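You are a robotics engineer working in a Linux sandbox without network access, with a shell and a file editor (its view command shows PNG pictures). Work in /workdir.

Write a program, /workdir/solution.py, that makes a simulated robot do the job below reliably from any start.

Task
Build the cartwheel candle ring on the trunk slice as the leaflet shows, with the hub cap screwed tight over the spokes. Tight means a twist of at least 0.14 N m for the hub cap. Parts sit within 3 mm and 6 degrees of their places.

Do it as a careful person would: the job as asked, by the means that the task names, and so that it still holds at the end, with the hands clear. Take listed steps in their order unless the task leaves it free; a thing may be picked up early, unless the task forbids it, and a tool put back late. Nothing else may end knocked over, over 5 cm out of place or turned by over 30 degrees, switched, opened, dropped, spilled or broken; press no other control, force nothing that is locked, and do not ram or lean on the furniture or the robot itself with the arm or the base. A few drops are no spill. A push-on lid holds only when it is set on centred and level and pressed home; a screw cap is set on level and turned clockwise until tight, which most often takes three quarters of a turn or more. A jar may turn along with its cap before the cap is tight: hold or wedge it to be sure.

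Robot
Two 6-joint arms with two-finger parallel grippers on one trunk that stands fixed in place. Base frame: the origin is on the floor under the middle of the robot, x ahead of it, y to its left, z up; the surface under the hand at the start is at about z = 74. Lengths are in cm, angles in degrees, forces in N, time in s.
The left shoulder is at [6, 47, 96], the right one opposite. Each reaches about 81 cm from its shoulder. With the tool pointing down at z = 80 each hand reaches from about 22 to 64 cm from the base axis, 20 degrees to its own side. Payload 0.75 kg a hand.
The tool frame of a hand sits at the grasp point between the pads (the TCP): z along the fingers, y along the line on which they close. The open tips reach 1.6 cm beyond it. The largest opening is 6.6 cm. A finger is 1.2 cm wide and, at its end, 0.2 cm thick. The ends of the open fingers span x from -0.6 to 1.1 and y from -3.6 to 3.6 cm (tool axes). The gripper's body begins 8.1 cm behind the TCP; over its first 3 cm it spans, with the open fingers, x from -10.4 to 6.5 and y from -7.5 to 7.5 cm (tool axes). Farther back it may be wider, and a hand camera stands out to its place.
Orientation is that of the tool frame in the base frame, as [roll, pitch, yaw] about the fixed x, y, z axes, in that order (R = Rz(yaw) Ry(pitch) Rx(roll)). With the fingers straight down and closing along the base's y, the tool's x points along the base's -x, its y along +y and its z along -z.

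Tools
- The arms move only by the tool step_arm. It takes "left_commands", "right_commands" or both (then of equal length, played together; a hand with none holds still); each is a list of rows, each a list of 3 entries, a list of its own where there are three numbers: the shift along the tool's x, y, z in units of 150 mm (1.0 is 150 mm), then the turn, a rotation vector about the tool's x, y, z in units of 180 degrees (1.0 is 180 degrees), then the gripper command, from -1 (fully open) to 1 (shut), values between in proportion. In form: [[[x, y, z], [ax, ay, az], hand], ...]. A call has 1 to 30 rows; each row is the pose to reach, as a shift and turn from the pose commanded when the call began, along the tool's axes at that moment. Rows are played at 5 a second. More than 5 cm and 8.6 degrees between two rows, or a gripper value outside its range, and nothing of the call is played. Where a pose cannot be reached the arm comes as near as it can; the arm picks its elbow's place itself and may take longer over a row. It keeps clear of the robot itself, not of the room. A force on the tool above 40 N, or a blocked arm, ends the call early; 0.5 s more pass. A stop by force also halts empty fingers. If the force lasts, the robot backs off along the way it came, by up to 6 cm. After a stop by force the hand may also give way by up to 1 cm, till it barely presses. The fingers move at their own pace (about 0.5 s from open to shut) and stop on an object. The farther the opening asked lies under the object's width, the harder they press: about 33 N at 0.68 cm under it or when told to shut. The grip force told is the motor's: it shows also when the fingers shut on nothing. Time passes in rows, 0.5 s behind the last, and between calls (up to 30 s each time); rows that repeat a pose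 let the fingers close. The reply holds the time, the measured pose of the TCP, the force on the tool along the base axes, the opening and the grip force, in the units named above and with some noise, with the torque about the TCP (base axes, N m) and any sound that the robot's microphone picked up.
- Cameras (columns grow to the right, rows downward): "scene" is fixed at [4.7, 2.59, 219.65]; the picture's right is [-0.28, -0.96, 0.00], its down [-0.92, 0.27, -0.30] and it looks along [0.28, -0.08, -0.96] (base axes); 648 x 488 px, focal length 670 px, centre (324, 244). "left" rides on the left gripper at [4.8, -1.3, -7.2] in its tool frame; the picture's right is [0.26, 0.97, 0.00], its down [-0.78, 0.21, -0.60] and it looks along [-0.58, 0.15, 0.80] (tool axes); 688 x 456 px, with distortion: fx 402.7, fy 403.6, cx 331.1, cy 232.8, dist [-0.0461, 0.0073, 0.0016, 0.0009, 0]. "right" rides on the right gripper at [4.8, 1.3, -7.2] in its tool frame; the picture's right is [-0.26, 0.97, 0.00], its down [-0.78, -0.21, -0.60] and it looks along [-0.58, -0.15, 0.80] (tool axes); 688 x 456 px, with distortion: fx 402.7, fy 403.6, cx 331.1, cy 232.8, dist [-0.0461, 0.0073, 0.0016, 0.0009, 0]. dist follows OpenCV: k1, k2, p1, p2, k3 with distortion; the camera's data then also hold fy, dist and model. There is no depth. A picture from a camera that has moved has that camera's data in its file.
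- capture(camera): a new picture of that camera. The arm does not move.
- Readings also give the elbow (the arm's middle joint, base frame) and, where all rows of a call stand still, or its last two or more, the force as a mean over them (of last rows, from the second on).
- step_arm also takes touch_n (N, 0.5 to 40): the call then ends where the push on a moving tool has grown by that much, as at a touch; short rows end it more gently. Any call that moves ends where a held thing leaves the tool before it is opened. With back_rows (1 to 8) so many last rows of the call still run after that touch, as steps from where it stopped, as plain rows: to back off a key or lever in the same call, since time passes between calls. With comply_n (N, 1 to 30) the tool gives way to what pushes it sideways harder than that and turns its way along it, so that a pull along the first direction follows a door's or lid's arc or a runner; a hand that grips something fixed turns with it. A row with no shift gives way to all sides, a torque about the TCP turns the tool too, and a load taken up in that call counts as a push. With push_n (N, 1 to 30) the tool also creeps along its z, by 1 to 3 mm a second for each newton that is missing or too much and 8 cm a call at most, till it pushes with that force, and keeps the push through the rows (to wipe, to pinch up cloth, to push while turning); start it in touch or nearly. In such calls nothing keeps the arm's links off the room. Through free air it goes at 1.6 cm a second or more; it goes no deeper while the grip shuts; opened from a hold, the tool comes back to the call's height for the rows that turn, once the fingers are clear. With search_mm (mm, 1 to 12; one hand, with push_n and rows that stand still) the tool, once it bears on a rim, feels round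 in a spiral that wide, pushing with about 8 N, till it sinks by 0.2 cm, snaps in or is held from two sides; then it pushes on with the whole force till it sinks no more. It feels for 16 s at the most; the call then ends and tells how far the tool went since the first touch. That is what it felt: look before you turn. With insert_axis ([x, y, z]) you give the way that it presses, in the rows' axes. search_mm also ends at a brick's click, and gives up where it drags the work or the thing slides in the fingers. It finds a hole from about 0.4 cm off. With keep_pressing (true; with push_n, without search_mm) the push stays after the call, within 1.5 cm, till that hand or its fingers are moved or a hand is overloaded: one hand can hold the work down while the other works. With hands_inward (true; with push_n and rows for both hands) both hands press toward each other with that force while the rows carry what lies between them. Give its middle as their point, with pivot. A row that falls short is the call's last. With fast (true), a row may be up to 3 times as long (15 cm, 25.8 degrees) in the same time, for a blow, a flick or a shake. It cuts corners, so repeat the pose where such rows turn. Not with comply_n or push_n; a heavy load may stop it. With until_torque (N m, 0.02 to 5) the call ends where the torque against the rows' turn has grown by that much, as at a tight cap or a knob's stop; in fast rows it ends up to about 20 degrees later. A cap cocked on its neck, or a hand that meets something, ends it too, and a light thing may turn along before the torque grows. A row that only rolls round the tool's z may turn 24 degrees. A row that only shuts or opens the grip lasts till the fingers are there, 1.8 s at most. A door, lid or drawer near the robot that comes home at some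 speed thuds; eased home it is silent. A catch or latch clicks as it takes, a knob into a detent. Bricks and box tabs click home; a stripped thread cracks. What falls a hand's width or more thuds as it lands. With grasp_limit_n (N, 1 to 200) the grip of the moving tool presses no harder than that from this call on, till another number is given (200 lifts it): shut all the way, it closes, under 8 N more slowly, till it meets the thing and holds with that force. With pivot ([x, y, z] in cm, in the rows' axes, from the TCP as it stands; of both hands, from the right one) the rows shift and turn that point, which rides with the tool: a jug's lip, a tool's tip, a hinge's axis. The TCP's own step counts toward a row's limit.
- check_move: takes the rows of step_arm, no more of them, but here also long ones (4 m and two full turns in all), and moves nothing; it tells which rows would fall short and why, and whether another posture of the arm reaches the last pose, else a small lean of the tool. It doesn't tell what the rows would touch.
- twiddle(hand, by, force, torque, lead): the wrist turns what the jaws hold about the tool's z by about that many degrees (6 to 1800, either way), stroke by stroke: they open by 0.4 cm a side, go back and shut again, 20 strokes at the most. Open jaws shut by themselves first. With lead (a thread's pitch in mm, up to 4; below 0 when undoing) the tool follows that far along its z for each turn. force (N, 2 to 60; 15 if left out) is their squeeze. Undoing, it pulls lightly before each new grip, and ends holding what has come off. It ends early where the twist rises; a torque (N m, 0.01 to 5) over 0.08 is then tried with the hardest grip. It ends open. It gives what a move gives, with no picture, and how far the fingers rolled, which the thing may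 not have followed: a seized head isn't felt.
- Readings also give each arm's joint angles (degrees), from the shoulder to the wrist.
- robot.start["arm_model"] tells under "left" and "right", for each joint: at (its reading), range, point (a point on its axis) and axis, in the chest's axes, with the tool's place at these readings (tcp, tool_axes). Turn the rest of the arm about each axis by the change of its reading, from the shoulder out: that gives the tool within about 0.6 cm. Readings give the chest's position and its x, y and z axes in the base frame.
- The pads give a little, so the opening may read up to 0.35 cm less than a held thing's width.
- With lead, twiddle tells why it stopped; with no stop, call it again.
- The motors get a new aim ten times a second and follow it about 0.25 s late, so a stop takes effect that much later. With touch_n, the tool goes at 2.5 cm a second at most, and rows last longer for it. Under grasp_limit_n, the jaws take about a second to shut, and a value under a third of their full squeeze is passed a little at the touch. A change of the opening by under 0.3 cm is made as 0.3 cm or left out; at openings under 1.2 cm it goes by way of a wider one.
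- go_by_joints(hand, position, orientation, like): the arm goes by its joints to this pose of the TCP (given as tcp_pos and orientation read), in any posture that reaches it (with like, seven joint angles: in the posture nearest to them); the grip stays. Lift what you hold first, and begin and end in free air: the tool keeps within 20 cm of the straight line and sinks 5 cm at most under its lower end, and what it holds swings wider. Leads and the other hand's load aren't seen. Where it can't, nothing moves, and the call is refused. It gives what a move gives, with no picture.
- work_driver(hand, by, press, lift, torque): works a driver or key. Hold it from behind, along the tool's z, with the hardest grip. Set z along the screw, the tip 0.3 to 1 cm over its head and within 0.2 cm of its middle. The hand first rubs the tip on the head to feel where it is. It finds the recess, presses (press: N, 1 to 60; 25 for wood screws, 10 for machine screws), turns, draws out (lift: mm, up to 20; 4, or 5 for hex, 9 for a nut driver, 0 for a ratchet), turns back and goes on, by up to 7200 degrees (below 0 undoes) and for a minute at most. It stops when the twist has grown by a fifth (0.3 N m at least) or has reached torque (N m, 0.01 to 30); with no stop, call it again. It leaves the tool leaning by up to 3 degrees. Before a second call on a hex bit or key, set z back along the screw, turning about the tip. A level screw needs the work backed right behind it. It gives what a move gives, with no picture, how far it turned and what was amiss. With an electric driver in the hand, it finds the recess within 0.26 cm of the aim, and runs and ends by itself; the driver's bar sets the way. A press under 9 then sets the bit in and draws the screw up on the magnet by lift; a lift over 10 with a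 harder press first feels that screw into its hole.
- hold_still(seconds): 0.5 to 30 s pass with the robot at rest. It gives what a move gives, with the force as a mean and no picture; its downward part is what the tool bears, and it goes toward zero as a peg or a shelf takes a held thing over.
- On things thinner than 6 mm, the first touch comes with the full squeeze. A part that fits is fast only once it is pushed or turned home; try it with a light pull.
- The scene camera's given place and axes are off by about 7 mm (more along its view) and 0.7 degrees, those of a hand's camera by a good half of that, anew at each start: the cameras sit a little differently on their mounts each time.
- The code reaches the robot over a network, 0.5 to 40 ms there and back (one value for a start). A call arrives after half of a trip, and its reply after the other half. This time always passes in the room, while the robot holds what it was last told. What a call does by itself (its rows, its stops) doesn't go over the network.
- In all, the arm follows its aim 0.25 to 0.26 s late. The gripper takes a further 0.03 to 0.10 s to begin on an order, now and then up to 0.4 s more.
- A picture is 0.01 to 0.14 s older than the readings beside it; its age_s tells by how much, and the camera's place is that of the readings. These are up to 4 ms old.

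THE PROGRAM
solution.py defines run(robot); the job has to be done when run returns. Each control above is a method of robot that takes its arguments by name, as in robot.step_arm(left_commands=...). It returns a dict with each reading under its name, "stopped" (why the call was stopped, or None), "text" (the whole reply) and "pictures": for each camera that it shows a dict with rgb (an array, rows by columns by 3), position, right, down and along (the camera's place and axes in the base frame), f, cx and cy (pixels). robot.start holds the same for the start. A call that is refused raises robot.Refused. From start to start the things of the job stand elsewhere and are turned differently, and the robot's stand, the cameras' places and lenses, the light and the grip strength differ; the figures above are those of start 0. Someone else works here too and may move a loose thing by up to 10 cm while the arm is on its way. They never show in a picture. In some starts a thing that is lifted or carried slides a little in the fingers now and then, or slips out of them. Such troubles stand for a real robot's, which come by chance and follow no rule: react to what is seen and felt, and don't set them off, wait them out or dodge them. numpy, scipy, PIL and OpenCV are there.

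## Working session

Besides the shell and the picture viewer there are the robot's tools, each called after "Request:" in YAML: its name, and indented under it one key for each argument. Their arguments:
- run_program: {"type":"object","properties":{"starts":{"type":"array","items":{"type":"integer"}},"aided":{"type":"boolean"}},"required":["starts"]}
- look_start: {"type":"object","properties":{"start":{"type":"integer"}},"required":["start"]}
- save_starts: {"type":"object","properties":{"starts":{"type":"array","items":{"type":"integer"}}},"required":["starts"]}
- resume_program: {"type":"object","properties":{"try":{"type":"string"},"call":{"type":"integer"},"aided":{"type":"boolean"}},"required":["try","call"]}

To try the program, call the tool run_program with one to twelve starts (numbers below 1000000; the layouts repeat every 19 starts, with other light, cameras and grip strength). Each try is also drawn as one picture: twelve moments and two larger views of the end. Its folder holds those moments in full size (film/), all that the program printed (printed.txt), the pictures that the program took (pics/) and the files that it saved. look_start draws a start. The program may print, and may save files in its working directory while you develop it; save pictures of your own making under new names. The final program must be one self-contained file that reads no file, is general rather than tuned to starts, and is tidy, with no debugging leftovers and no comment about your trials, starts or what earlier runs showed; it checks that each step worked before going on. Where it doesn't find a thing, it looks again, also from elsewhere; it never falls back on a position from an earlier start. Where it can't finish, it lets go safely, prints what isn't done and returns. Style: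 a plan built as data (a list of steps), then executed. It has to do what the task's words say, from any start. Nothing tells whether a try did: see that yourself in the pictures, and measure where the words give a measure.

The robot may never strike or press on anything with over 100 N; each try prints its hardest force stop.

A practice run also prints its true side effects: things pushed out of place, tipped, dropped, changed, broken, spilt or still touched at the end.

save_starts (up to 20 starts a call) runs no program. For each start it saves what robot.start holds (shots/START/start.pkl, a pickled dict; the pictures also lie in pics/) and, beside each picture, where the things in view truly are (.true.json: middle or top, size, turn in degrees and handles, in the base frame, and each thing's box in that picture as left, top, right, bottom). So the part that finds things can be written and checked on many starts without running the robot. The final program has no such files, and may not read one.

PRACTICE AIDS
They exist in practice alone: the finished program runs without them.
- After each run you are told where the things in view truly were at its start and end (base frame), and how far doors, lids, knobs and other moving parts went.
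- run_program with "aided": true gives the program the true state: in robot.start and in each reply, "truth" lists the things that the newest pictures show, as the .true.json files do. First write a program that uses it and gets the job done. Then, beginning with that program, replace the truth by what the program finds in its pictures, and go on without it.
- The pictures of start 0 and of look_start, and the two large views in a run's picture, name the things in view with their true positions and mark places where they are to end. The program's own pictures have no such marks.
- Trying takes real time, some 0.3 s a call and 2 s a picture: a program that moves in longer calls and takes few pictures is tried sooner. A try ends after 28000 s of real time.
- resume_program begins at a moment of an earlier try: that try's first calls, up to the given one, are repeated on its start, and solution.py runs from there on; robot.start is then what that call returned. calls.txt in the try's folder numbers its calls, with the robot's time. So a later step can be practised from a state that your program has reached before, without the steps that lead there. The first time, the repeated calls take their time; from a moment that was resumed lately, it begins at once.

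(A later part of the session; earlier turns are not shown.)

```bash
cd /workdir && ls && wc -l src/*.py *.py && cat src/a_geometry.py src/b_shapes.py
```

```text
__pycache__
build.py
dev.py
devrun.py
err.py
err2.py
geo_finger.py
geo_finger2.py
geo_parts.py
geo_slice.py
hooks.py
kin.py
pics
prog.py
runs
shots
solution.py
src
start0
tile.py
tmp
views.py
vis0.py
    98 src/a_geometry.py
   264 src/b_shapes.py
   190 src/c_vision.py
   201 src/d_arm.py
   181 src/e_bench.py
    10 src/z_run.py
     6 build.py
    19 dev.py
    61 devrun.py
    36 err.py
    24 err2.py
    38 geo_finger.py
    36 geo_finger2.py
    69 geo_parts.py
    49 geo_slice.py
    19 hooks.py
    41 kin.py
   944 prog.py
     5 solution.py
    16 tile.py
    20 views.py
    95 vis0.py
  2422 total
"""Builds the cartwheel candle ring on the trunk slice, in the order of the leaflet.

Every part is found in the pictures of the hand cameras, by its colour, and then measured by
fitting a model of its edges. Pictures of the slice also calibrate the arms, so that a held part
can be brought over its seat to a fraction of a millimetre.

Lengths are in cm and angles in degrees, but for the radians in twists. Poses are 4 x 4 matrices.
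"""
import itertools
from collections import namedtuple

import cv2
import numpy as np
from scipy import ndimage
from scipy.spatial.transform import Rotation

inv, norm = np.linalg.inv, np.linalg.norm


class Failure(Exception):
    """A step, or one attempt at it, did not work."""


# ---------------------------------------------------------------------------- geometry

def rx(angle):
    c, s = np.cos(np.radians(angle)), np.sin(np.radians(angle))
    return np.array([[1, 0, 0], [0, c, -s], [0, s, c]])


def ry(angle):
    c, s = np.cos(np.radians(angle)), np.sin(np.radians(angle))
    return np.array([[c, 0, s], [0, 1, 0], [-s, 0, c]])


def rz(angle):
    c, s = np.cos(np.radians(angle)), np.sin(np.radians(angle))
    return np.array([[c, -s, 0], [s, c, 0], [0, 0, 1]])


def frame(axes=np.eye(3), origin=(0, 0, 0)):
    pose = np.eye(4)
    pose[:3, :3], pose[:3, 3] = axes, origin
    return pose


def shift(x=0.0, y=0.0, z=0.0):
    return frame(origin=(x, y, z))


def move(pose, points):
    return points @ pose[:3, :3].T + pose[:3, 3]


def twist(step):
    """The pose of a shift (first three numbers) and a rotation vector (last three)."""
    return frame(Rotation.from_rotvec(step[3:]).as_matrix(), step[:3])


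def untwist(pose):
    return np.r_[pose[:3, 3], Rotation.from_matrix(pose[:3, :3]).as_rotvec()]


def spread(across, up, tilt, turn):
    """The covariance of a twist that is so uncertain in x and y, in z, about x and y, about z."""
    return np.diag(np.r_[across, across, up, np.radians([tilt, tilt, turn])] ** 2)


def bearing(vector):
    return np.degrees(np.arctan2(vector[1], vector[0]))


def wrap(angle, period=360):
    return (angle + period / 2) % period - period / 2


def lean_of(pose):
    """The angle between a pose's z axis and the vertical."""
    return np.degrees(np.arccos(np.clip(pose[2, 2], -1, 1)))


def downward(yaw, tilt=0.0, lean=0.0):
    """Tool axes with the fingers down and the camera looking along yaw.

    A negative tilt points the fingers forward; lean turns them about the line of sight.
    """
    return rz(yaw) @ np.diag([-1.0, 1.0, -1.0]) @ rx(lean) @ ry(tilt)


def lattice(*axes):
    return np.array(list(itertools.product(*axes)), float)


def circle(radius, count, first=0.0, last=360.0):
    angles = np.radians(first + (last - first) * (np.arange(count) + 0.5) / count)
    return radius * np.c_[np.cos(angles), np.sin(angles)]


# ---------------------------------------------------------------------------- shapes
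# An edge sample is a row of a point, a tangent, and what lies on the right of the tangent.

ANY, DARKER, BRIGHTER = 0, 1, 2
PIN_CIRCLE, CUP_CIRCLE, SLOT_WIDTH, SLOT_FLOOR, WHEEL_HEIGHT = 11.83, 11.9, 1.28, 1.03, 2.25


def line(start, end, count, contrast=ANY):
    start, end = np.array(start, float), np.array(end, float)
    along = 0.08 + 0.84 * (np.arange(count)[:, None] + 0.5) / count
    tangent = np.tile((end - start) / norm(end - start), (count, 1))
    return np.c_[start + along * (end - start), tangent, np.full(count, contrast)]


def arc(radius, z, count, first=0.0, last=360.0, centre=(0, 0), contrast=ANY):
    unit = circle(1, count, first, last)
    tangent = np.c_[-unit[:, 1], unit[:, 0], np.zeros(count)] * np.sign(last - first)
    return np.c_[centre + radius * unit, np.full(count, z), tangent, np.full(count, contrast)]


def flanks(radius, bottom, top, count, eye, centre=(0, 0), contrast=ANY):
    """The two outlines of an upright cylinder as seen from the eye."""
    sight = eye[:2] - centre
    half = np.degrees(np.arccos(radius / max(norm(sight), radius)))
    left, right = [centre + radius * rz(bearing(sight) + side * half)[:2, 0] for side in (1, -1)]
    return np.vstack([line([*left, bottom], [*left, top], count, contrast),
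                      line([*right, top], [*right, bottom], count, contrast)])


def placed(pose, edges):
    return np.c_[move(pose, edges[:, :3]), edges[:, 3:6] @ pose[:3, :3].T, edges[:, 6]]


def slot_edges(mouth, end):
    """The edges of a spoke's slot, which runs along x from a round face of radius mouth."""
    y = SLOT_WIDTH / 2
    x = np.sqrt(mouth ** 2 - y ** 2)
    return np.vstack([line(start, stop, count)
                      for z, count in ((WHEEL_HEIGHT, 5), (SLOT_FLOOR, 2))
                      for start, stop in (([x, -y, z], [end, -y, z]), ([end, -y, z], [end, y, z]),
                                          ([end, y, z], [x, y, z]))])


def polar(points, centre=0.0):
    x, y, z = points[..., 0] - centre, points[..., 1], points[..., 2]
    return np.hypot(x, y), np.degrees(np.arctan2(y, x)), z


def common(*distances):
    """The signed distance, roughly, from what several solids have in common."""
    return np.maximum.reduce(np.broadcast_arrays(*distances))


def at_heights(points, *heights):
    return np.vstack([np.c_[points, np.full(len(points), z)] for z in heights])


class Shape:
    """A rigid thing, with its origin on its underside.

    edges(eye) are its edge samples and distance(points) is negative inside it. In a picture its
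    core points have its colour and its ring points show the table; turns are the yaws to try.
    """
    name = colour = core = ring = None
    height = radius = 0.0
    turns = (0,)


class Slice(Shape):
    """The trunk slice with its hub, stud and pins; its origin is the middle of its top."""
    name, colour, height, radius = 'trunk slice', 'cream', 0.0, 15.5
    thickness, hub, slot_end, stud, stud_top = 3.5, 3.385, 1.66, 0.32, 3.5
    core = at_heights(np.vstack([circle(12.5, 24), circle(7, 12)]), 0)
    ring = circle(19, 30)
    pins = [PIN_CIRCLE * rz(30 + 120 * k + side)[:2, 0] for k in range(3) for side in (-12, 12)]

    def __init__(self):
        sector = np.vstack([arc(self.hub, WHEEL_HEIGHT, 5, 14, 46), slot_edges(self.hub, self.slot_end),
                            arc(self.hub, 0, 4, 0, 60, contrast=BRIGHTER)])
        self.fixed = np.vstack([arc(15, 0, 120, contrast=DARKER), arc(self.stud, self.stud_top, 8)]
                               + [placed(frame(rz(60 * k)), sector) for k in range(6)]
                               + [arc(0.39, 0, 8, centre=pin, contrast=BRIGHTER) for pin in self.pins]
                               + [arc(0.17, 1.71, 6, centre=pin) for pin in self.pins])

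    def edges(self, eye):
        return np.vstack([self.fixed, flanks(self.stud, 2.45, 3.3, 3, eye)]
                         + [flanks(0.39, 0.1, 0.9, 3, eye, pin, BRIGHTER) for pin in self.pins])

    def distance(self, points):
        r, angle, z = polar(points)
        to_slot, to_pin = np.radians(wrap(angle, 60)), np.radians(abs(wrap(angle - 30, 120)) - 12)
        slot = common(abs(r * np.sin(to_slot)) - SLOT_WIDTH / 2, self.slot_end - r * np.cos(to_slot),
                      SLOT_FLOOR - z)
        pin = np.hypot(r * np.cos(to_pin) - PIN_CIRCLE, r * np.sin(to_pin))
        return np.minimum.reduce([common(r - self.radius, z), common(r - self.hub, z - WHEEL_HEIGHT, -slot),
                                  common(r - self.stud, z - self.stud_top),
                                  common(pin - np.interp(z, [1, 1.71], [0.39, 0.17]), z - 1.71)])


class Rim(Shape):
    """A third of the rim; its origin is under its candle cup and its x points outward."""
    name, colour, height, radius = 'rim piece', 'brown', WHEEL_HEIGHT, 12.7
    outer, inner, half, notch_end, cup, bore, cup_top = 13.465, 10.3, 59.3, 11.92, 1.485, 1.21, 4.02
    turns = range(0, 360, 5)
    core = at_heights(np.vstack([circle(r, 5, side * 12, side * 57) for r in (11, 12.7) for side in (1, -1)])
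                      - [CUP_CIRCLE, 0], 0.3, 2)
    ring = np.vstack([circle(14.5, 12, -62, 62), circle(9.3, 10, -62, 62), circle(11.9, 2, -130, 130)]) \
        - [CUP_CIRCLE, 0]

    def __init__(self):
        top, outer, inner, half = WHEEL_HEIGHT, self.outer, self.inner, self.half
        end = np.vstack([line([inner, 0, top], [outer, 0, top], 8), line([inner, 0, 0], [outer, 0, 0], 5)]
                        + [line([r, 0, 0], [r, 0, top], 4) for r in (inner, outer)])
        edges = [arc(outer, top, 50, -half, half), arc(outer, 0, 30, -half, half),
                 arc(inner, 0, 30, -half, half), arc(inner, top, 16, -26, 26)]
        for side in (1, -1):
            edges += [arc(inner, top, 8, side * 34, side * half), placed(frame(rz(side * half)), end),
                      placed(frame(rz(side * 30)), slot_edges(inner, self.notch_end)),
                      arc(0.42, top, 12, centre=PIN_CIRCLE * rz(side * 48)[:2, 0])]
        self.fixed = np.vstack([placed(shift(-CUP_CIRCLE), np.vstack(edges)), arc(self.cup, top, 16),
                                arc(self.cup, self.cup_top, 24), arc(self.bore, self.cup_top, 16)])

    def edges(self, eye):
        return np.vstack([self.fixed, flanks(self.cup, WHEEL_HEIGHT, self.cup_top, 4, eye)])

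    def distance(self, points):
        r, angle, z = polar(points, -CUP_CIRCLE)
        to_notch, to_cup = np.radians(abs(angle) - 30), polar(points)[0]
        notch = common(abs(r * np.sin(to_notch)) - SLOT_WIDTH / 2, r * np.cos(to_notch) - self.notch_end,
                       SLOT_FLOOR - z)
        body = common(r - self.outer, self.inner - r, r * np.radians(abs(angle) - self.half),
                      z - WHEEL_HEIGHT, -z, -notch)
        return np.minimum(body, common(to_cup - self.cup, self.bore - to_cup, z - self.cup_top, -z))


class Spoke(Shape):
    """A square bar along x with bevelled edges."""
    name, colour, height, radius = 'spoke', 'orange', 1.2, 5.1
    length, width, bevel = 10.1, 1.2, 0.045
    turns = range(0, 180, 5)
    core = at_heights(lattice(np.linspace(-4.5, 4.5, 9), [0]), 0.2, 1)
    ring = np.vstack([lattice(np.linspace(-4.5, 4.5, 5), [-1.3, 1.3]), lattice([-5.8, 5.8], [-0.3, 0.3])])

    def __init__(self):
        x, y = self.length / 2 - self.bevel, self.width / 2 - self.bevel
        levels = self.bevel, self.height - self.bevel
        self.fixed = np.vstack([line([-x, b, z], [x, b, z], 30) for b in (-y, y) for z in levels]
                               + [line([a, -y, z], [a, y, z], 6) for a in (-x, x) for z in levels]
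                               + [line([a, b, levels[0]], [a, b, levels[1]], 3) for a in (-x, x) for b in (-y, y)])

    def edges(self, eye):
        return self.fixed

    def distance(self, points):
        half = np.array([self.length, self.width, self.height]) / 2 - self.bevel
        return (abs(points - [0, 0, self.height / 2]) - half).max(-1)


class Turned(Shape):
    """A stack of cylinders about z, each given as (radius, bottom, top)."""
    stack = ()

    def edges(self, eye):
        return np.vstack([edges for radius, bottom, top in self.stack
                          for edges in (arc(radius, bottom, 20), arc(radius, top, 20),
                                        flanks(radius, bottom, top, int(2 + 2 * (top - bottom)), eye))])

    def distance(self, points):
        r, _, z = polar(points)
        return np.minimum.reduce([common(r - radius, bottom - z, z - top) for radius, bottom, top in self.stack])


class Cap(Turned):
    name, colour, height, radius = 'hub cap', 'grey', 2.2, 2.8
    stack = (2.8, 0, 0.45), (1.6, 0.45, 2.2)
    core = at_heights(np.vstack([circle(2.2, 12), circle(1, 4)]), 0.3)
    ring = circle(3.6, 16)


class Candle(Turned):
    name, colour, height, radius = 'candle', 'red', 7.2, 1.1
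    stack = (1.1, 0, 6.6),
    core = at_heights(circle(0.5, 4), 0.3, 2.2, 4.2, 6.2)
    ring = circle(1.9, 12)


class Leaflet(Shape):
    """The folded card; its x points from its printed face to its back."""
    name, colour, height, radius = 'leaflet', 'cream', 0.0, 23.0
    depth, width, ridge = 9.65, 21.0, 26.5
    turns = range(-24, 25, 3)
    core = np.array([[9.65 * (z / 26.5 - 1), y, z] for z in (0.8, 2.2) for y in np.linspace(-20, 20, 13)])
    ring = np.vstack([lattice([-11], np.linspace(-20, 20, 9)), lattice([-9, -8], [-23, 23])])

    def distance(self, points):
        x, y, z = np.moveaxis(points, -1, 0)
        face = (abs(x) * self.ridge + (z - self.ridge) * self.depth) / np.hypot(self.ridge, self.depth)
        return common(face, abs(y) - self.width, z - self.ridge)


class Fingers(Shape):
    """The two fingers at an opening, in the tool frame."""

    def __init__(self, opening):
        self.sides = [frame(np.diag([1, side, 1]), (0, side * opening / 2, 0)) for side in (1, -1)]

    def edges(self, eye):
        one = np.vstack([line([0.75, 0.162, 1.6], [1.422, 1.744, -1.9], 20),
                         line([-0.25, 0, 1.6], [-2.434, 0.6, -4.4], 30), line([0.7, 0, 1.6], [-0.2, 0, 1.6], 8)])
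        return np.vstack([placed(side, one) for side in self.sides])

    def distance(self, points):
        return np.ones(points.shape[:-1])

    def hulls(self):
        """Convex pieces that cover the fingers in the hand's own picture."""
        blade = np.array([[0.75, 0, 1.6], [0.75, 0.16, 1.6], [-0.25, 0, 1.6], [-0.25, 0.16, 1.6],
                          [1.75, 0.5, -3.6], [1.75, 2.5, -3.6], [-3.5, 0.9, -7.4], [-3.5, 2.6, -7.4],
                          [1.75, 0.9, -7.4], [1.75, 2.6, -7.4]])
        knuckle = np.array([[1.6 + x, y, z - 4.6] for x, z in circle(1.2, 8) for y in (0.6, 2.6)])
        return [move(side, piece) for side in self.sides for piece in (blade, knuckle)]

    def balls(self):
        """Balls (x, y, z, radius) that stand for the whole gripper in tests for room."""
        finger = [[x, 0.1 + 0.27 * back, 1.5 - back, 0.1 + 0.18 * back]
                  for back in (0, 0.4, 0.9, 1.5, 2.2, 3, 4, 5.2, 6.5, 8)
                  for x in np.linspace(-0.15 - 0.18 * back, 0.65 + 0.02 * back, 3)]
        fingers = [np.c_[move(side, np.array(finger)[:, :3]), np.array(finger)[:, 3]] for side in self.sides]
        return np.vstack(fingers + [GRIPPER_BODY])


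GRIPPER_BODY = np.vstack([lattice(np.linspace(-9.2, 5.3, 9), np.linspace(-6.3, 6.3, 8), [-9.3], [1.3]),
                          lattice([-7.4, -2, 3.5], [-4.5, 0, 4.5], [-12], [3]),
                          lattice([5.8], [-2, 0, 2], [-8.3], [2]), lattice([0], [0], [-16, -20], [5])])


class Wheel(Shape):
    """The slice with the parts that sit on it, as (shape, pose on the slice)."""
    radius = Slice.radius

    def __init__(self, seated):
        self.pieces = [(SLICE, np.eye(4))] + list(seated)

    def edges(self, eye):
        return np.vstack([placed(pose, shape.edges(move(inv(pose), eye))) for shape, pose in self.pieces])

    def distance(self, points):
        return distance_from(self.pieces, points, 1.5)


def distance_from(pieces, points, far):
    """The signed distance of points from the nearest of some (shape, pose), up to far."""
    nearest = np.full(points.shape[:-1], float(far))
    for shape, pose in pieces:
        local = move(inv(pose), points)
        near = np.hypot(local[..., 0], local[..., 1]) < shape.radius + far
        if near.any():
            nearest[near] = np.minimum(nearest[near], shape.distance(local[near]))
    return nearest


SLICE, RIM, SPOKE, CAP, CANDLE, LEAFLET = Slice(), Rim(), Spoke(), Cap(), Candle(), Leaflet()
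```

```bash
cd /workdir && cat src/c_vision.py
```

```text
# ---------------------------------------------------------------------------- pictures

CELL = 0.4
BENCH = np.stack(np.meshgrid(np.arange(10, 104, CELL), np.arange(-84, 68, CELL), indexing='ij'), -1)
SIGHT_STEPS = np.cumsum(np.linspace(0.05, 0.6, 26))

Fit = namedtuple('Fit', 'pose information score support')


class View:
    """A hand camera's picture, with the arm's joint readings and its fingers masked out."""

    def __init__(self, picture, joints):
        self.joints = joints
        self.focal = np.array([picture['f'], picture.get('fy', picture['f'])])
        self.centre = np.array([picture['cx'], picture['cy']])
        self.distortion = np.array(picture.get('dist', np.zeros(5)), float)
        self.image = cv2.GaussianBlur(np.asarray(picture['rgb'], np.float32), (0, 0), 0.8)
        self.size = np.array(self.image.shape[1::-1])
        self.slopes = [cv2.Sobel(self.image, -1, *order, scale=1 / 8) for order in ((1, 0), (0, 1))]
        self.level = cv2.GaussianBlur(self.image.mean(2), (0, 0), 4) + 0.15 * np.percentile(self.image[::4, ::4], 90)
        self.open = np.ones(self.image.shape[:2], np.uint8)
        self.colours = {}

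    def project(self, points):
        x, y = np.moveaxis(points[..., :2] / np.maximum(points[..., 2:], 0.3), -1, 0)
        k1, k2, p1, p2, k3 = self.distortion
        r = np.minimum(x * x + y * y, 3)
        gain = 1 + r * (k1 + r * (k2 + r * k3))
        return self.centre + self.focal * np.stack([x * gain + 2 * p1 * x * y + p2 * (r + 2 * x * x),
                                                    y * gain + 2 * p2 * x * y + p1 * (r + 2 * y * y)], -1)

    def mask(self, hulls, margin):
        """Leaves out what convex pieces, given in the camera's frame, cover."""
        for hull in hulls:
            points = np.vstack([hull + part * (np.roll(hull, k, 0) - hull)
                                for k in range(1, len(hull)) for part in (0, 0.25, 0.5)])
            pixels = np.clip(self.project(points[points[:, 2] > 0.8]), -3000, 3000).astype(np.int32)
            cv2.fillConvexPoly(self.open, cv2.convexHull(pixels), 0)
        self.open = cv2.erode(self.open, np.ones((2 * margin + 1, 2 * margin + 1), np.uint8))

    def sample(self, image, points):
        """An image's values where a 2-d array of points shows, and zero outside the picture."""
        return cv2.remap(image, self.project(points).astype(np.float32), None, cv2.INTER_LINEAR)

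    # Finding by colour

    def classify(self):
        """Sorts the pixels by their colour as compared with the table's green."""
        logs = np.log(self.image + 6)
        tones = np.dstack([logs[..., 0] - logs[..., 1], logs[..., 2] - logs[..., 1], logs.mean(2)])
        samples, green = tones[::4, ::4][self.open[::4, ::4] > 0], np.array([-0.15, -0.2, 4.4])
        for window in (0.14, 0.08):
            near = samples[(norm(samples[:, :2] - green[:2], axis=1) < window) & (samples[:, 2] > 3.4)]
            green = np.median(near, 0) if len(near) > 200 else green
        red, blue, light = np.moveaxis(tones - green, 2, 0)
        classes = {'table': (abs(red) < 0.12) & (abs(blue + 0.05) < 0.15) & (light < 0.5),
                   'cream': (abs(red - 0.28) < 0.11) & (abs(blue) < 0.13) & (light > -0.5),
                   'orange': (red > 0.36) & (blue < -0.11) & (red + blue < 0.42),
                   'brown': (red + blue > 0.4) & (abs(red - 0.7) < 0.3),
                   'red': (red > 0.95) & (blue > -0.2),
                   'grey': (red < 0.36) & (blue > 0.08) & (light < 0.3),
                   'seen': True}
        self.colours = {name: np.float32(pixels & (self.open > 0)) for name, pixels in classes.items()}

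    def bench(self, colour, camera, z):
        """How far each cell of the bench shows a colour, at the height z."""
        if not self.colours:
            self.classify()
        cells = np.dstack([BENCH, np.full(BENCH.shape[:2], z)])
        return self.sample(self.colours[colour], move(inv(camera), cells))

    def search(self, shape, camera, floor, least=0.65):
        """The places, as (score, pose), where a shape seems to stand on the height floor."""
        heights, layer = np.unique(shape.core[:, 2], return_inverse=True)
        colour = np.array([self.bench(shape.colour, camera, floor + z) for z in heights])
        table = np.maximum(*[self.bench('table', camera, floor + z) for z in (0, shape.height)])
        seen = self.bench('seen', camera, floor)
        best = np.zeros(seen.shape), np.zeros(seen.shape)
        for turn in shape.turns:
            core, ring = [np.rint(points[:, :2] @ rz(turn)[:2, :2].T / CELL).astype(int)
                          for points in (shape.core, shape.ring)]
            probes = [shifted(colour[layer[k]], core[k]) for k in range(0, len(core), len(core) // 5)]
            cells = np.argwhere(sum(probes) > 0.55 * len(probes))
            inside, around = [tuple(np.clip(cells[:, None] + offsets, 0, np.array(seen.shape) - 1).T)
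                              for offsets in (core, ring)]
            filled = colour[(layer[:, None], *inside)].mean(0) / np.maximum(seen[inside].mean(0), 0.75)
            framed = table[around].mean(0) / np.maximum(seen[around].mean(0), 0.6)
            score = np.minimum(filled, 1) * np.sqrt(np.minimum(framed, 1))
            better = score > best[0][tuple(cells.T)]
            best[0][tuple(cells[better].T)], best[1][tuple(cells[better].T)] = score[better], turn
        peaks = (best[0] > least) & (best[0] >= ndimage.maximum_filter(best[0], 9))
        found = []
        for cell in sorted(map(tuple, np.argwhere(peaks)), key=lambda cell: -best[0][cell]):
            if all(norm(BENCH[cell] - pose[:2, 3]) > 2 for _, pose in found):
                found.append((best[0][cell], frame(rz(best[1][cell]), [*BENCH[cell], floor])))
        return found

    # Measuring by edges

    def linearise(self, pose, edges):
        """Pixels and normals of edge samples, and how a twist of the shape moves them across."""
        points = move(pose, edges[:, :3])
        pixels = self.project(points)
        tangents = (self.project(points + 0.02 * edges[:, 3:6] @ pose[:3, :3].T) - pixels) / 0.02
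        lengths = norm(tangents, axis=1) + 1e-9
        normals = np.c_[-tangents[:, 1], tangents[:, 0]] / lengths[:, None]
        shifts = np.stack([((self.project(points + 0.02 * axis) - pixels) * normals).sum(1) / 0.02
                           for axis in pose[:3, :3].T], 1)
        usable = (lengths * points[:, 2] > 0.25 * self.focal[0]) & (points[:, 2] > 2)
        return pixels, normals, np.c_[shifts, np.cross(edges[:, :3], shifts)], usable

    def visible_edges(self, shape, pose, others):
        """The edge samples that neither the shape itself, the fingers nor the others hide."""
        eye = inv(pose)[:3, 3]
        edges = shape.edges(eye)
        pixels, _, _, usable = self.linearise(pose, edges)
        usable &= (pixels > 4).all(1) & (pixels < self.size - 5).all(1)
        usable[usable] = self.open[tuple(pixels[usable].astype(int).T[::-1])] > 0
        edges = edges[usable]
        sight = eye - edges[:, :3]
        sight = edges[:, None, :3] + (sight / norm(sight, axis=1)[:, None])[:, None] * SIGHT_STEPS[:, None]
        clear = (shape.distance(sight) > -0.012) & (distance_from(others, move(pose, sight), 1) > 0.12)
        return edges[clear.all(1)]

    def profile(self, pixels, normals, contrast, reach):
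        """Along each normal: the picture's slope, and how much it looks like the edge (0 to 1)."""
        spots = (pixels[:, None] + normals[:, None] * np.arange(-reach, reach + 1)[:, None]).astype(np.float32)
        dx, dy, level = [cv2.remap(image, spots, None, cv2.INTER_LINEAR) for image in (*self.slopes, self.level)]
        nx, ny = normals.T[..., None, None]
        across, along = dx * nx + dy * ny, dx * ny - dy * nx
        slope, rising = norm(across, axis=2), across.sum(2) > 0
        wrong = np.where(rising, contrast[:, None] == DARKER, contrast[:, None] == BRIGHTER)
        strength = np.maximum(slope - 1.5 * norm(along, axis=2), 0) * ~wrong / np.maximum(level, 1)
        return slope, strength ** 2 / (strength ** 2 + 0.01)

    def match(self, pixels, normals, contrast, reach):
        """How far off, in pixels, the likeliest edge lies from each sample, and its weight."""
        slope, likeness = self.profile(pixels, normals, contrast, reach + 1)
        offsets, rows = np.arange(-reach, reach + 1), np.arange(len(pixels))
        likeness = likeness[:, 1:-1] * (slope[:, 1:-1] >= slope[:, :-2]) * (slope[:, 1:-1] > slope[:, 2:])
        peak = (likeness * np.exp(-0.5 * (offsets / reach) ** 2)).argmax(1)
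        before, at, after = [slope[rows, peak + k] for k in range(3)]
        fraction = 0.5 * (before - after) / np.minimum(before - 2 * at + after, -1e-6)
        return offsets[peak] + np.clip(fraction, -0.5, 0.5), likeness[rows, peak]

    def coarse_step(self, edges, pose, offset, prior, scope):
        """The twist that lays most samples on edges, found by narrowing down random trials."""
        pixels, normals, jacobian, _ = self.linearise(pose, edges)
        reach = int(np.clip(3 * np.sqrt(((jacobian @ scope) * jacobian).sum(1).max()), 4, 70))
        likeness = np.pad(self.profile(pixels, normals, edges[:, 6], reach)[1], ((0, 0), (1, 1)))
        random, step = np.random.default_rng(0), np.zeros(6)
        for _ in range(6):
            blur = max(0.2 * np.sqrt(((jacobian @ scope) * jacobian).sum(1).mean()), 0.7)
            blurred = ndimage.gaussian_filter1d(ndimage.maximum_filter1d(likeness, 2 * int(blur) + 1), blur)
            trials = step + random.standard_normal((1000, 6)) @ np.linalg.cholesky(scope).T
            columns = np.clip(np.rint(trials @ jacobian.T).astype(int) + reach + 1, 0, 2 * reach + 2)
            scores = blurred[np.arange(len(edges)), columns].sum(1)
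            scores -= (((trials + offset) @ prior) * (trials + offset)).sum(1)
            best = trials[np.argsort(-scores)[:40]]
            step, scope = best[:10].mean(0), np.cov(best.T) + 0.08 * scope
        return step

    def fit(self, shape, guess, scope, others=()):
        """Fits a shape's pose in the camera's frame, from a guess with the covariance scope."""
        pose, prior = guess, inv(scope)
        for narrowing in (1, 6, None):
            edges = self.visible_edges(shape, pose, others)
            if len(edges) < 8:
                return Fit(guess, np.zeros((6, 6)), 0.0, 0.0)
            if narrowing:
                few = edges[::1 + len(edges) // 300]
                pose = pose @ twist(self.coarse_step(few, pose, untwist(inv(guess) @ pose), prior, scope / narrowing))
        for reach in (5, 3, 2, 2):
            pixels, normals, jacobian, _ = self.linearise(pose, edges)
            gaps, likeness = self.match(pixels, normals, edges[:, 6], reach)
            offset, step = untwist(inv(guess) @ pose), np.zeros(6)
            for _ in range(6):
                weights = likeness / (1 + ((gaps - jacobian @ step) / (0.4 * reach)) ** 2) ** 2
                information = jacobian.T @ (jacobian * weights[:, None])
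                step = np.linalg.solve(information + prior, jacobian.T @ (weights * gaps) - prior @ offset)
            pose = pose @ twist(step)
        return Fit(pose, information, weights.mean(), weights.sum())


def shifted(cells, offset):
    """A map of the bench in which each cell holds the value of the cell at an offset from it."""
    return np.roll(cells, -offset, (0, 1))
```

```bash
cd /workdir && cat src/d_arm.py
```

```text
# ---------------------------------------------------------------------------- arms

OPEN, UPPER_ARM, FOREARM, HAND_LENGTH = 6.6, np.array([6.0, 0.0, 30.0]), 30.0, 20.0
LONGEST_STRETCH = 60.1


class Arm:
    """One arm: its kinematics and the joint angles that it was last told, which rows build on."""

    def __init__(self, robot, side):
        self.robot, self.side = robot, side
        self.outward = 1 if side == 'left' else -1
        self.shoulder = np.array([6.0, 47.0 * self.outward, 96.0])
        self.limits = np.delete(robot.start['arm_model'][side]['range'], 2, 0).T
        self.limits[0, 1] = -15  # Leaning back any farther swings the elbow out into the room.
        # How far the joints stay from their aim after moving up (first row) and down (second row).
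        self.lag = np.array([[-0.13, 0.25, -0.2, -0.2, -0.35, -0.2], [0.13, 2.1, 0.8, 0.2, 0.4, 0.2]])
        self.read(robot.start)
        self.aim, self.opening = self.joints, OPEN
        picture = robot.start['pictures'][side]
        axes = Rotation.from_matrix(np.array([picture[axis] for axis in ('right', 'down', 'along')]).T)
        self.mount = inv(self.forward(self.joints)) @ frame(axes.as_matrix(), picture['position'])
        self.fingers = inv(self.mount)

    def forward(self, joints):
        waist, shoulder, elbow, forearm, wrist, roll = joints
        lower = rz(waist) @ ry(shoulder + elbow)
        axes = lower @ rz(forearm) @ ry(wrist) @ rz(roll)
        return frame(axes, self.shoulder + rz(waist) @ ry(shoulder) @ UPPER_ARM
                     + FOREARM * lower[:, 2] + HAND_LENGTH * axes[:, 2])

    def inverse(self, pose, longest=LONGEST_STRETCH):
        """The joint angles for a tool pose; where it is too far, those that reach toward it."""
        wrist = pose[:3, 3] - HAND_LENGTH * pose[:3, 2] - self.shoulder
        span, upper = np.clip(norm(wrist), 5, longest), norm(UPPER_ARM)
        crank = np.degrees(np.arctan2(UPPER_ARM[0], UPPER_ARM[2]))
        bend = np.degrees(np.arccos((span ** 2 - upper ** 2 - FOREARM ** 2) / (2 * upper * FOREARM)))
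        rise = np.degrees(np.arccos((span ** 2 + upper ** 2 - FOREARM ** 2) / (2 * upper * span)))
        waist, elbow = bearing(wrist), bend + crank
        shoulder = bearing([wrist[2], norm(wrist[:2])]) - rise - crank
        hand = (rz(waist) @ ry(shoulder + elbow)).T @ pose[:3, :3]
        return np.array([waist, shoulder, elbow, bearing(hand[:2, 2]), lean_of(hand),
                         bearing([-hand[2, 0], hand[2, 1]])])

    def slack(self, joints):
        """How many degrees the joints are from their limits and from the stretched wrist and elbow."""
        return min((joints - self.limits[0]).min(), (self.limits[1] - joints).min(),
                   (joints[2] - 26) / 2, (joints[4] - 20) / 2, (80 - abs(joints[3])) / 2)

    def read(self, reply):
        self.reply = reply
        axes = Rotation.from_euler('xyz', reply[self.side + '_orientation'], degrees=True).as_matrix()
        self.joints = self.inverse(frame(axes, reply[self.side + '_tcp_pos']), 60.59)
        self.width = reply[self.side + '_gripper_width']

    def jump(self, joints):
        """Goes to joint angles by an absolute move, after which the aim is known for sure."""
        pose = self.forward(joints)
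        angles = Rotation.from_matrix(pose[:3, :3]).as_euler('xyz', degrees=True)
        self.read(self.robot.go_by_joints(hand=self.side, position=pose[:3, 3].tolist(), orientation=angles.tolist()))
        self.aim = joints

    def play(self, aims, **options):
        """Plays joint aims as rows; tells whether all of them ran."""
        for first in range(0, len(aims), 30):
            start, rows = inv(self.forward(self.aim)), []
            for aim in aims[first:first + 30]:
                step = untwist(start @ self.forward(aim))
                rows.append([(step[:3] / 15).tolist(), (step[3:] / np.pi).tolist(), 1 - 2 * self.opening / OPEN])
            self.read(self.robot.step_arm(**{self.side + '_commands': rows}, **options))
            self.aim = self.joints if self.reply['stopped'] else aim
            if self.reply['stopped']:
                return False
        return True

    def rows_between(self, start, end, pace):
        """Joint aims along a straight line, with at most pace cm and 8 degrees between them."""
        count = 1
        while True:
            aims = np.linspace(start, end, count + 1)
            poses = [self.forward(aim) for aim in aims]
            steps = np.array([untwist(inv(a) @ b) for a, b in zip(poses, poses[1:])])
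            excess = max(norm(steps[:, :3], axis=1).max() / pace, np.degrees(norm(steps[:, 3:], axis=1)).max() / 8)
            if excess <= 1:
                return list(aims[1:])
            count = int(count * excess) + 1

    def aim_for(self, goal, start):
        """The aim under which the joints, coming from start against their friction, rest at goal."""
        rising = np.clip(0.5 + (goal - start) / 0.12, 0, 1)
        return goal - rising * self.lag[0] - (1 - rising) * self.lag[1]

    def go(self, route, pace=4.0, **options):
        """Moves through a list of joint angles and learns how the joints lag at its end."""
        start = self.joints
        last = self.aim_for(route[0], start) - (route[0] - start)
        aims = self.rows_between(self.aim, last, pace)
        for goal in route:
            aim, travel = self.aim_for(goal, start), goal - start
            aims += self.rows_between(last, aim, pace)
            start, last = goal, aim
        if not self.play(aims + [last], **options):
            return False
        for joint in np.flatnonzero(abs(travel) > 0.5):
            lag = self.lag[int(travel[joint] < 0)]
            lag[joint] += 0.4 * np.clip(self.joints[joint] - last[joint] - lag[joint], -0.4, 0.4)
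        return True

    def grip(self, opening, rows=3, **options):
        self.opening = opening
        return self.play([self.aim] * rows, **options)

    def snap(self, margin=6):
        view = View(self.robot.capture(camera=self.side)['pictures'][self.side], self.joints)
        if margin:
            view.mask([move(self.fingers, hull) for hull in Fingers(self.width).hulls()], margin)
        return view


class Calibration:
    """A Kalman filter over the errors of both arms and the place of the slice.

    An arm has six joint offsets and three twists: of its base, of its camera on the hand, and a
    small drift that fades as the arm moves. The last four numbers are x, y, z and yaw of the slice.
    """
    BLOCKS = {'left': 0, 'right': 24}
    JOINTS = np.diag([0.8, 0.6, 0.8, 2.0, 2.5, 2.0]) ** 2
    BASE, MOUNT, DRIFT = spread(0.35, 0.15, 0.15, 0.1), spread(0.4, 0.4, 0.35, 0.35), spread(0.04, 0.04, 0.08, 0.08)

    def __init__(self):
        self.state = np.r_[np.zeros(48), 0, 0, 77.5, 0]
        self.covariance = np.diag(np.r_[np.tile(np.r_[tuple(np.diag(part) for part in (
            self.JOINTS, self.BASE, self.MOUNT, self.DRIFT))], 2), 0, 0, 0.5, 0])
        self.last = {}

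    def errors(self, arm, state):
        joints, base, mount, drift = state[self.BLOCKS[arm.side]:][:24].reshape(4, 6)
        return joints, shift(*arm.shoulder) @ twist(base) @ shift(*-arm.shoulder), arm.mount @ twist(mount + drift)

    def camera(self, arm, joints, state=None):
        offsets, base, mount = self.errors(arm, self.state if state is None else state)
        return base @ arm.forward(joints + offsets) @ mount

    def hand(self, arm, joints):
        """Where the tool frame truly is at these joint readings."""
        return self.camera(arm, joints) @ arm.fingers

    def solver(self, arm):
        """A function that gives the joint readings at which the tool truly has a pose."""
        offsets, base, mount = self.errors(arm, self.state)
        before, after = inv(base), inv(mount @ arm.fingers)
        return lambda pose: arm.inverse(before @ pose @ after) - offsets

    def wheel(self, state=None):
        x, y, z, yaw = (self.state if state is None else state)[48:]
        return frame(rz(yaw), (x, y, z))

    def unsettle(self, across, turn, pose=None):
        """Allows for the slice having moved, to about the pose if one is given."""
        if pose is not None:
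            self.state[[48, 49, 51]] = *pose[:2, 3], bearing(pose[:, 0])
        self.covariance[[48, 49, 51], [48, 49, 51]] += across ** 2, across ** 2, turn ** 2

    def linearise(self, arm, joints, state):
        """The slice's pose in the camera's frame, and its twist for a change of the state."""
        def seen(state):
            return inv(self.camera(arm, joints, state)) @ self.wheel(state)
        pose, jacobian = seen(state), np.zeros((6, len(state)))
        for k in np.r_[self.BLOCKS[arm.side] + np.arange(24), 48:52]:
            jacobian[:, k] = untwist(inv(pose) @ seen(state + 1e-4 * (np.arange(len(state)) == k))) / 1e-4
        return pose, jacobian

    def predict(self, arm, joints):
        """Where a picture at these joint readings should show the slice, with the covariance."""
        drift = self.BLOCKS[arm.side] + np.arange(18, 24)
        kept = np.ones(len(self.state))
        kept[drift] = np.exp(-0.03 - norm(joints - self.last.get(arm.side, joints)) / 25)
        self.last[arm.side] = joints
        self.state *= kept
        self.covariance *= np.outer(kept, kept)
        self.covariance[np.ix_(drift, drift)] += (1 - kept[drift] ** 2) * self.DRIFT
        pose, jacobian = self.linearise(arm, joints, self.state)
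        return pose, jacobian @ self.covariance @ jacobian.T

    def update(self, arm, joints, fit):
        """Takes in a fit of the slice; where it is far from what was expected, the slice has moved."""
        information, state = fit.information / 4, self.state
        for round_ in range(4):
            pose, jacobian = self.linearise(arm, joints, state)
            gap = untwist(inv(pose) @ fit.pose) + jacobian @ (state - self.state)
            weight = np.linalg.solve(information @ jacobian @ self.covariance @ jacobian.T + np.eye(6), information)
            if round_ == 0 and gap @ weight @ gap > 30:
                self.unsettle(0.2 + norm(gap[:2]), 0.5 + np.degrees(abs(gap[5])))
                continue
            gain = self.covariance @ jacobian.T @ weight
            state = self.state + gain @ gap
        self.state = state
        self.covariance -= gain @ jacobian @ self.covariance
        self.covariance = (self.covariance + self.covariance.T) / 2
```

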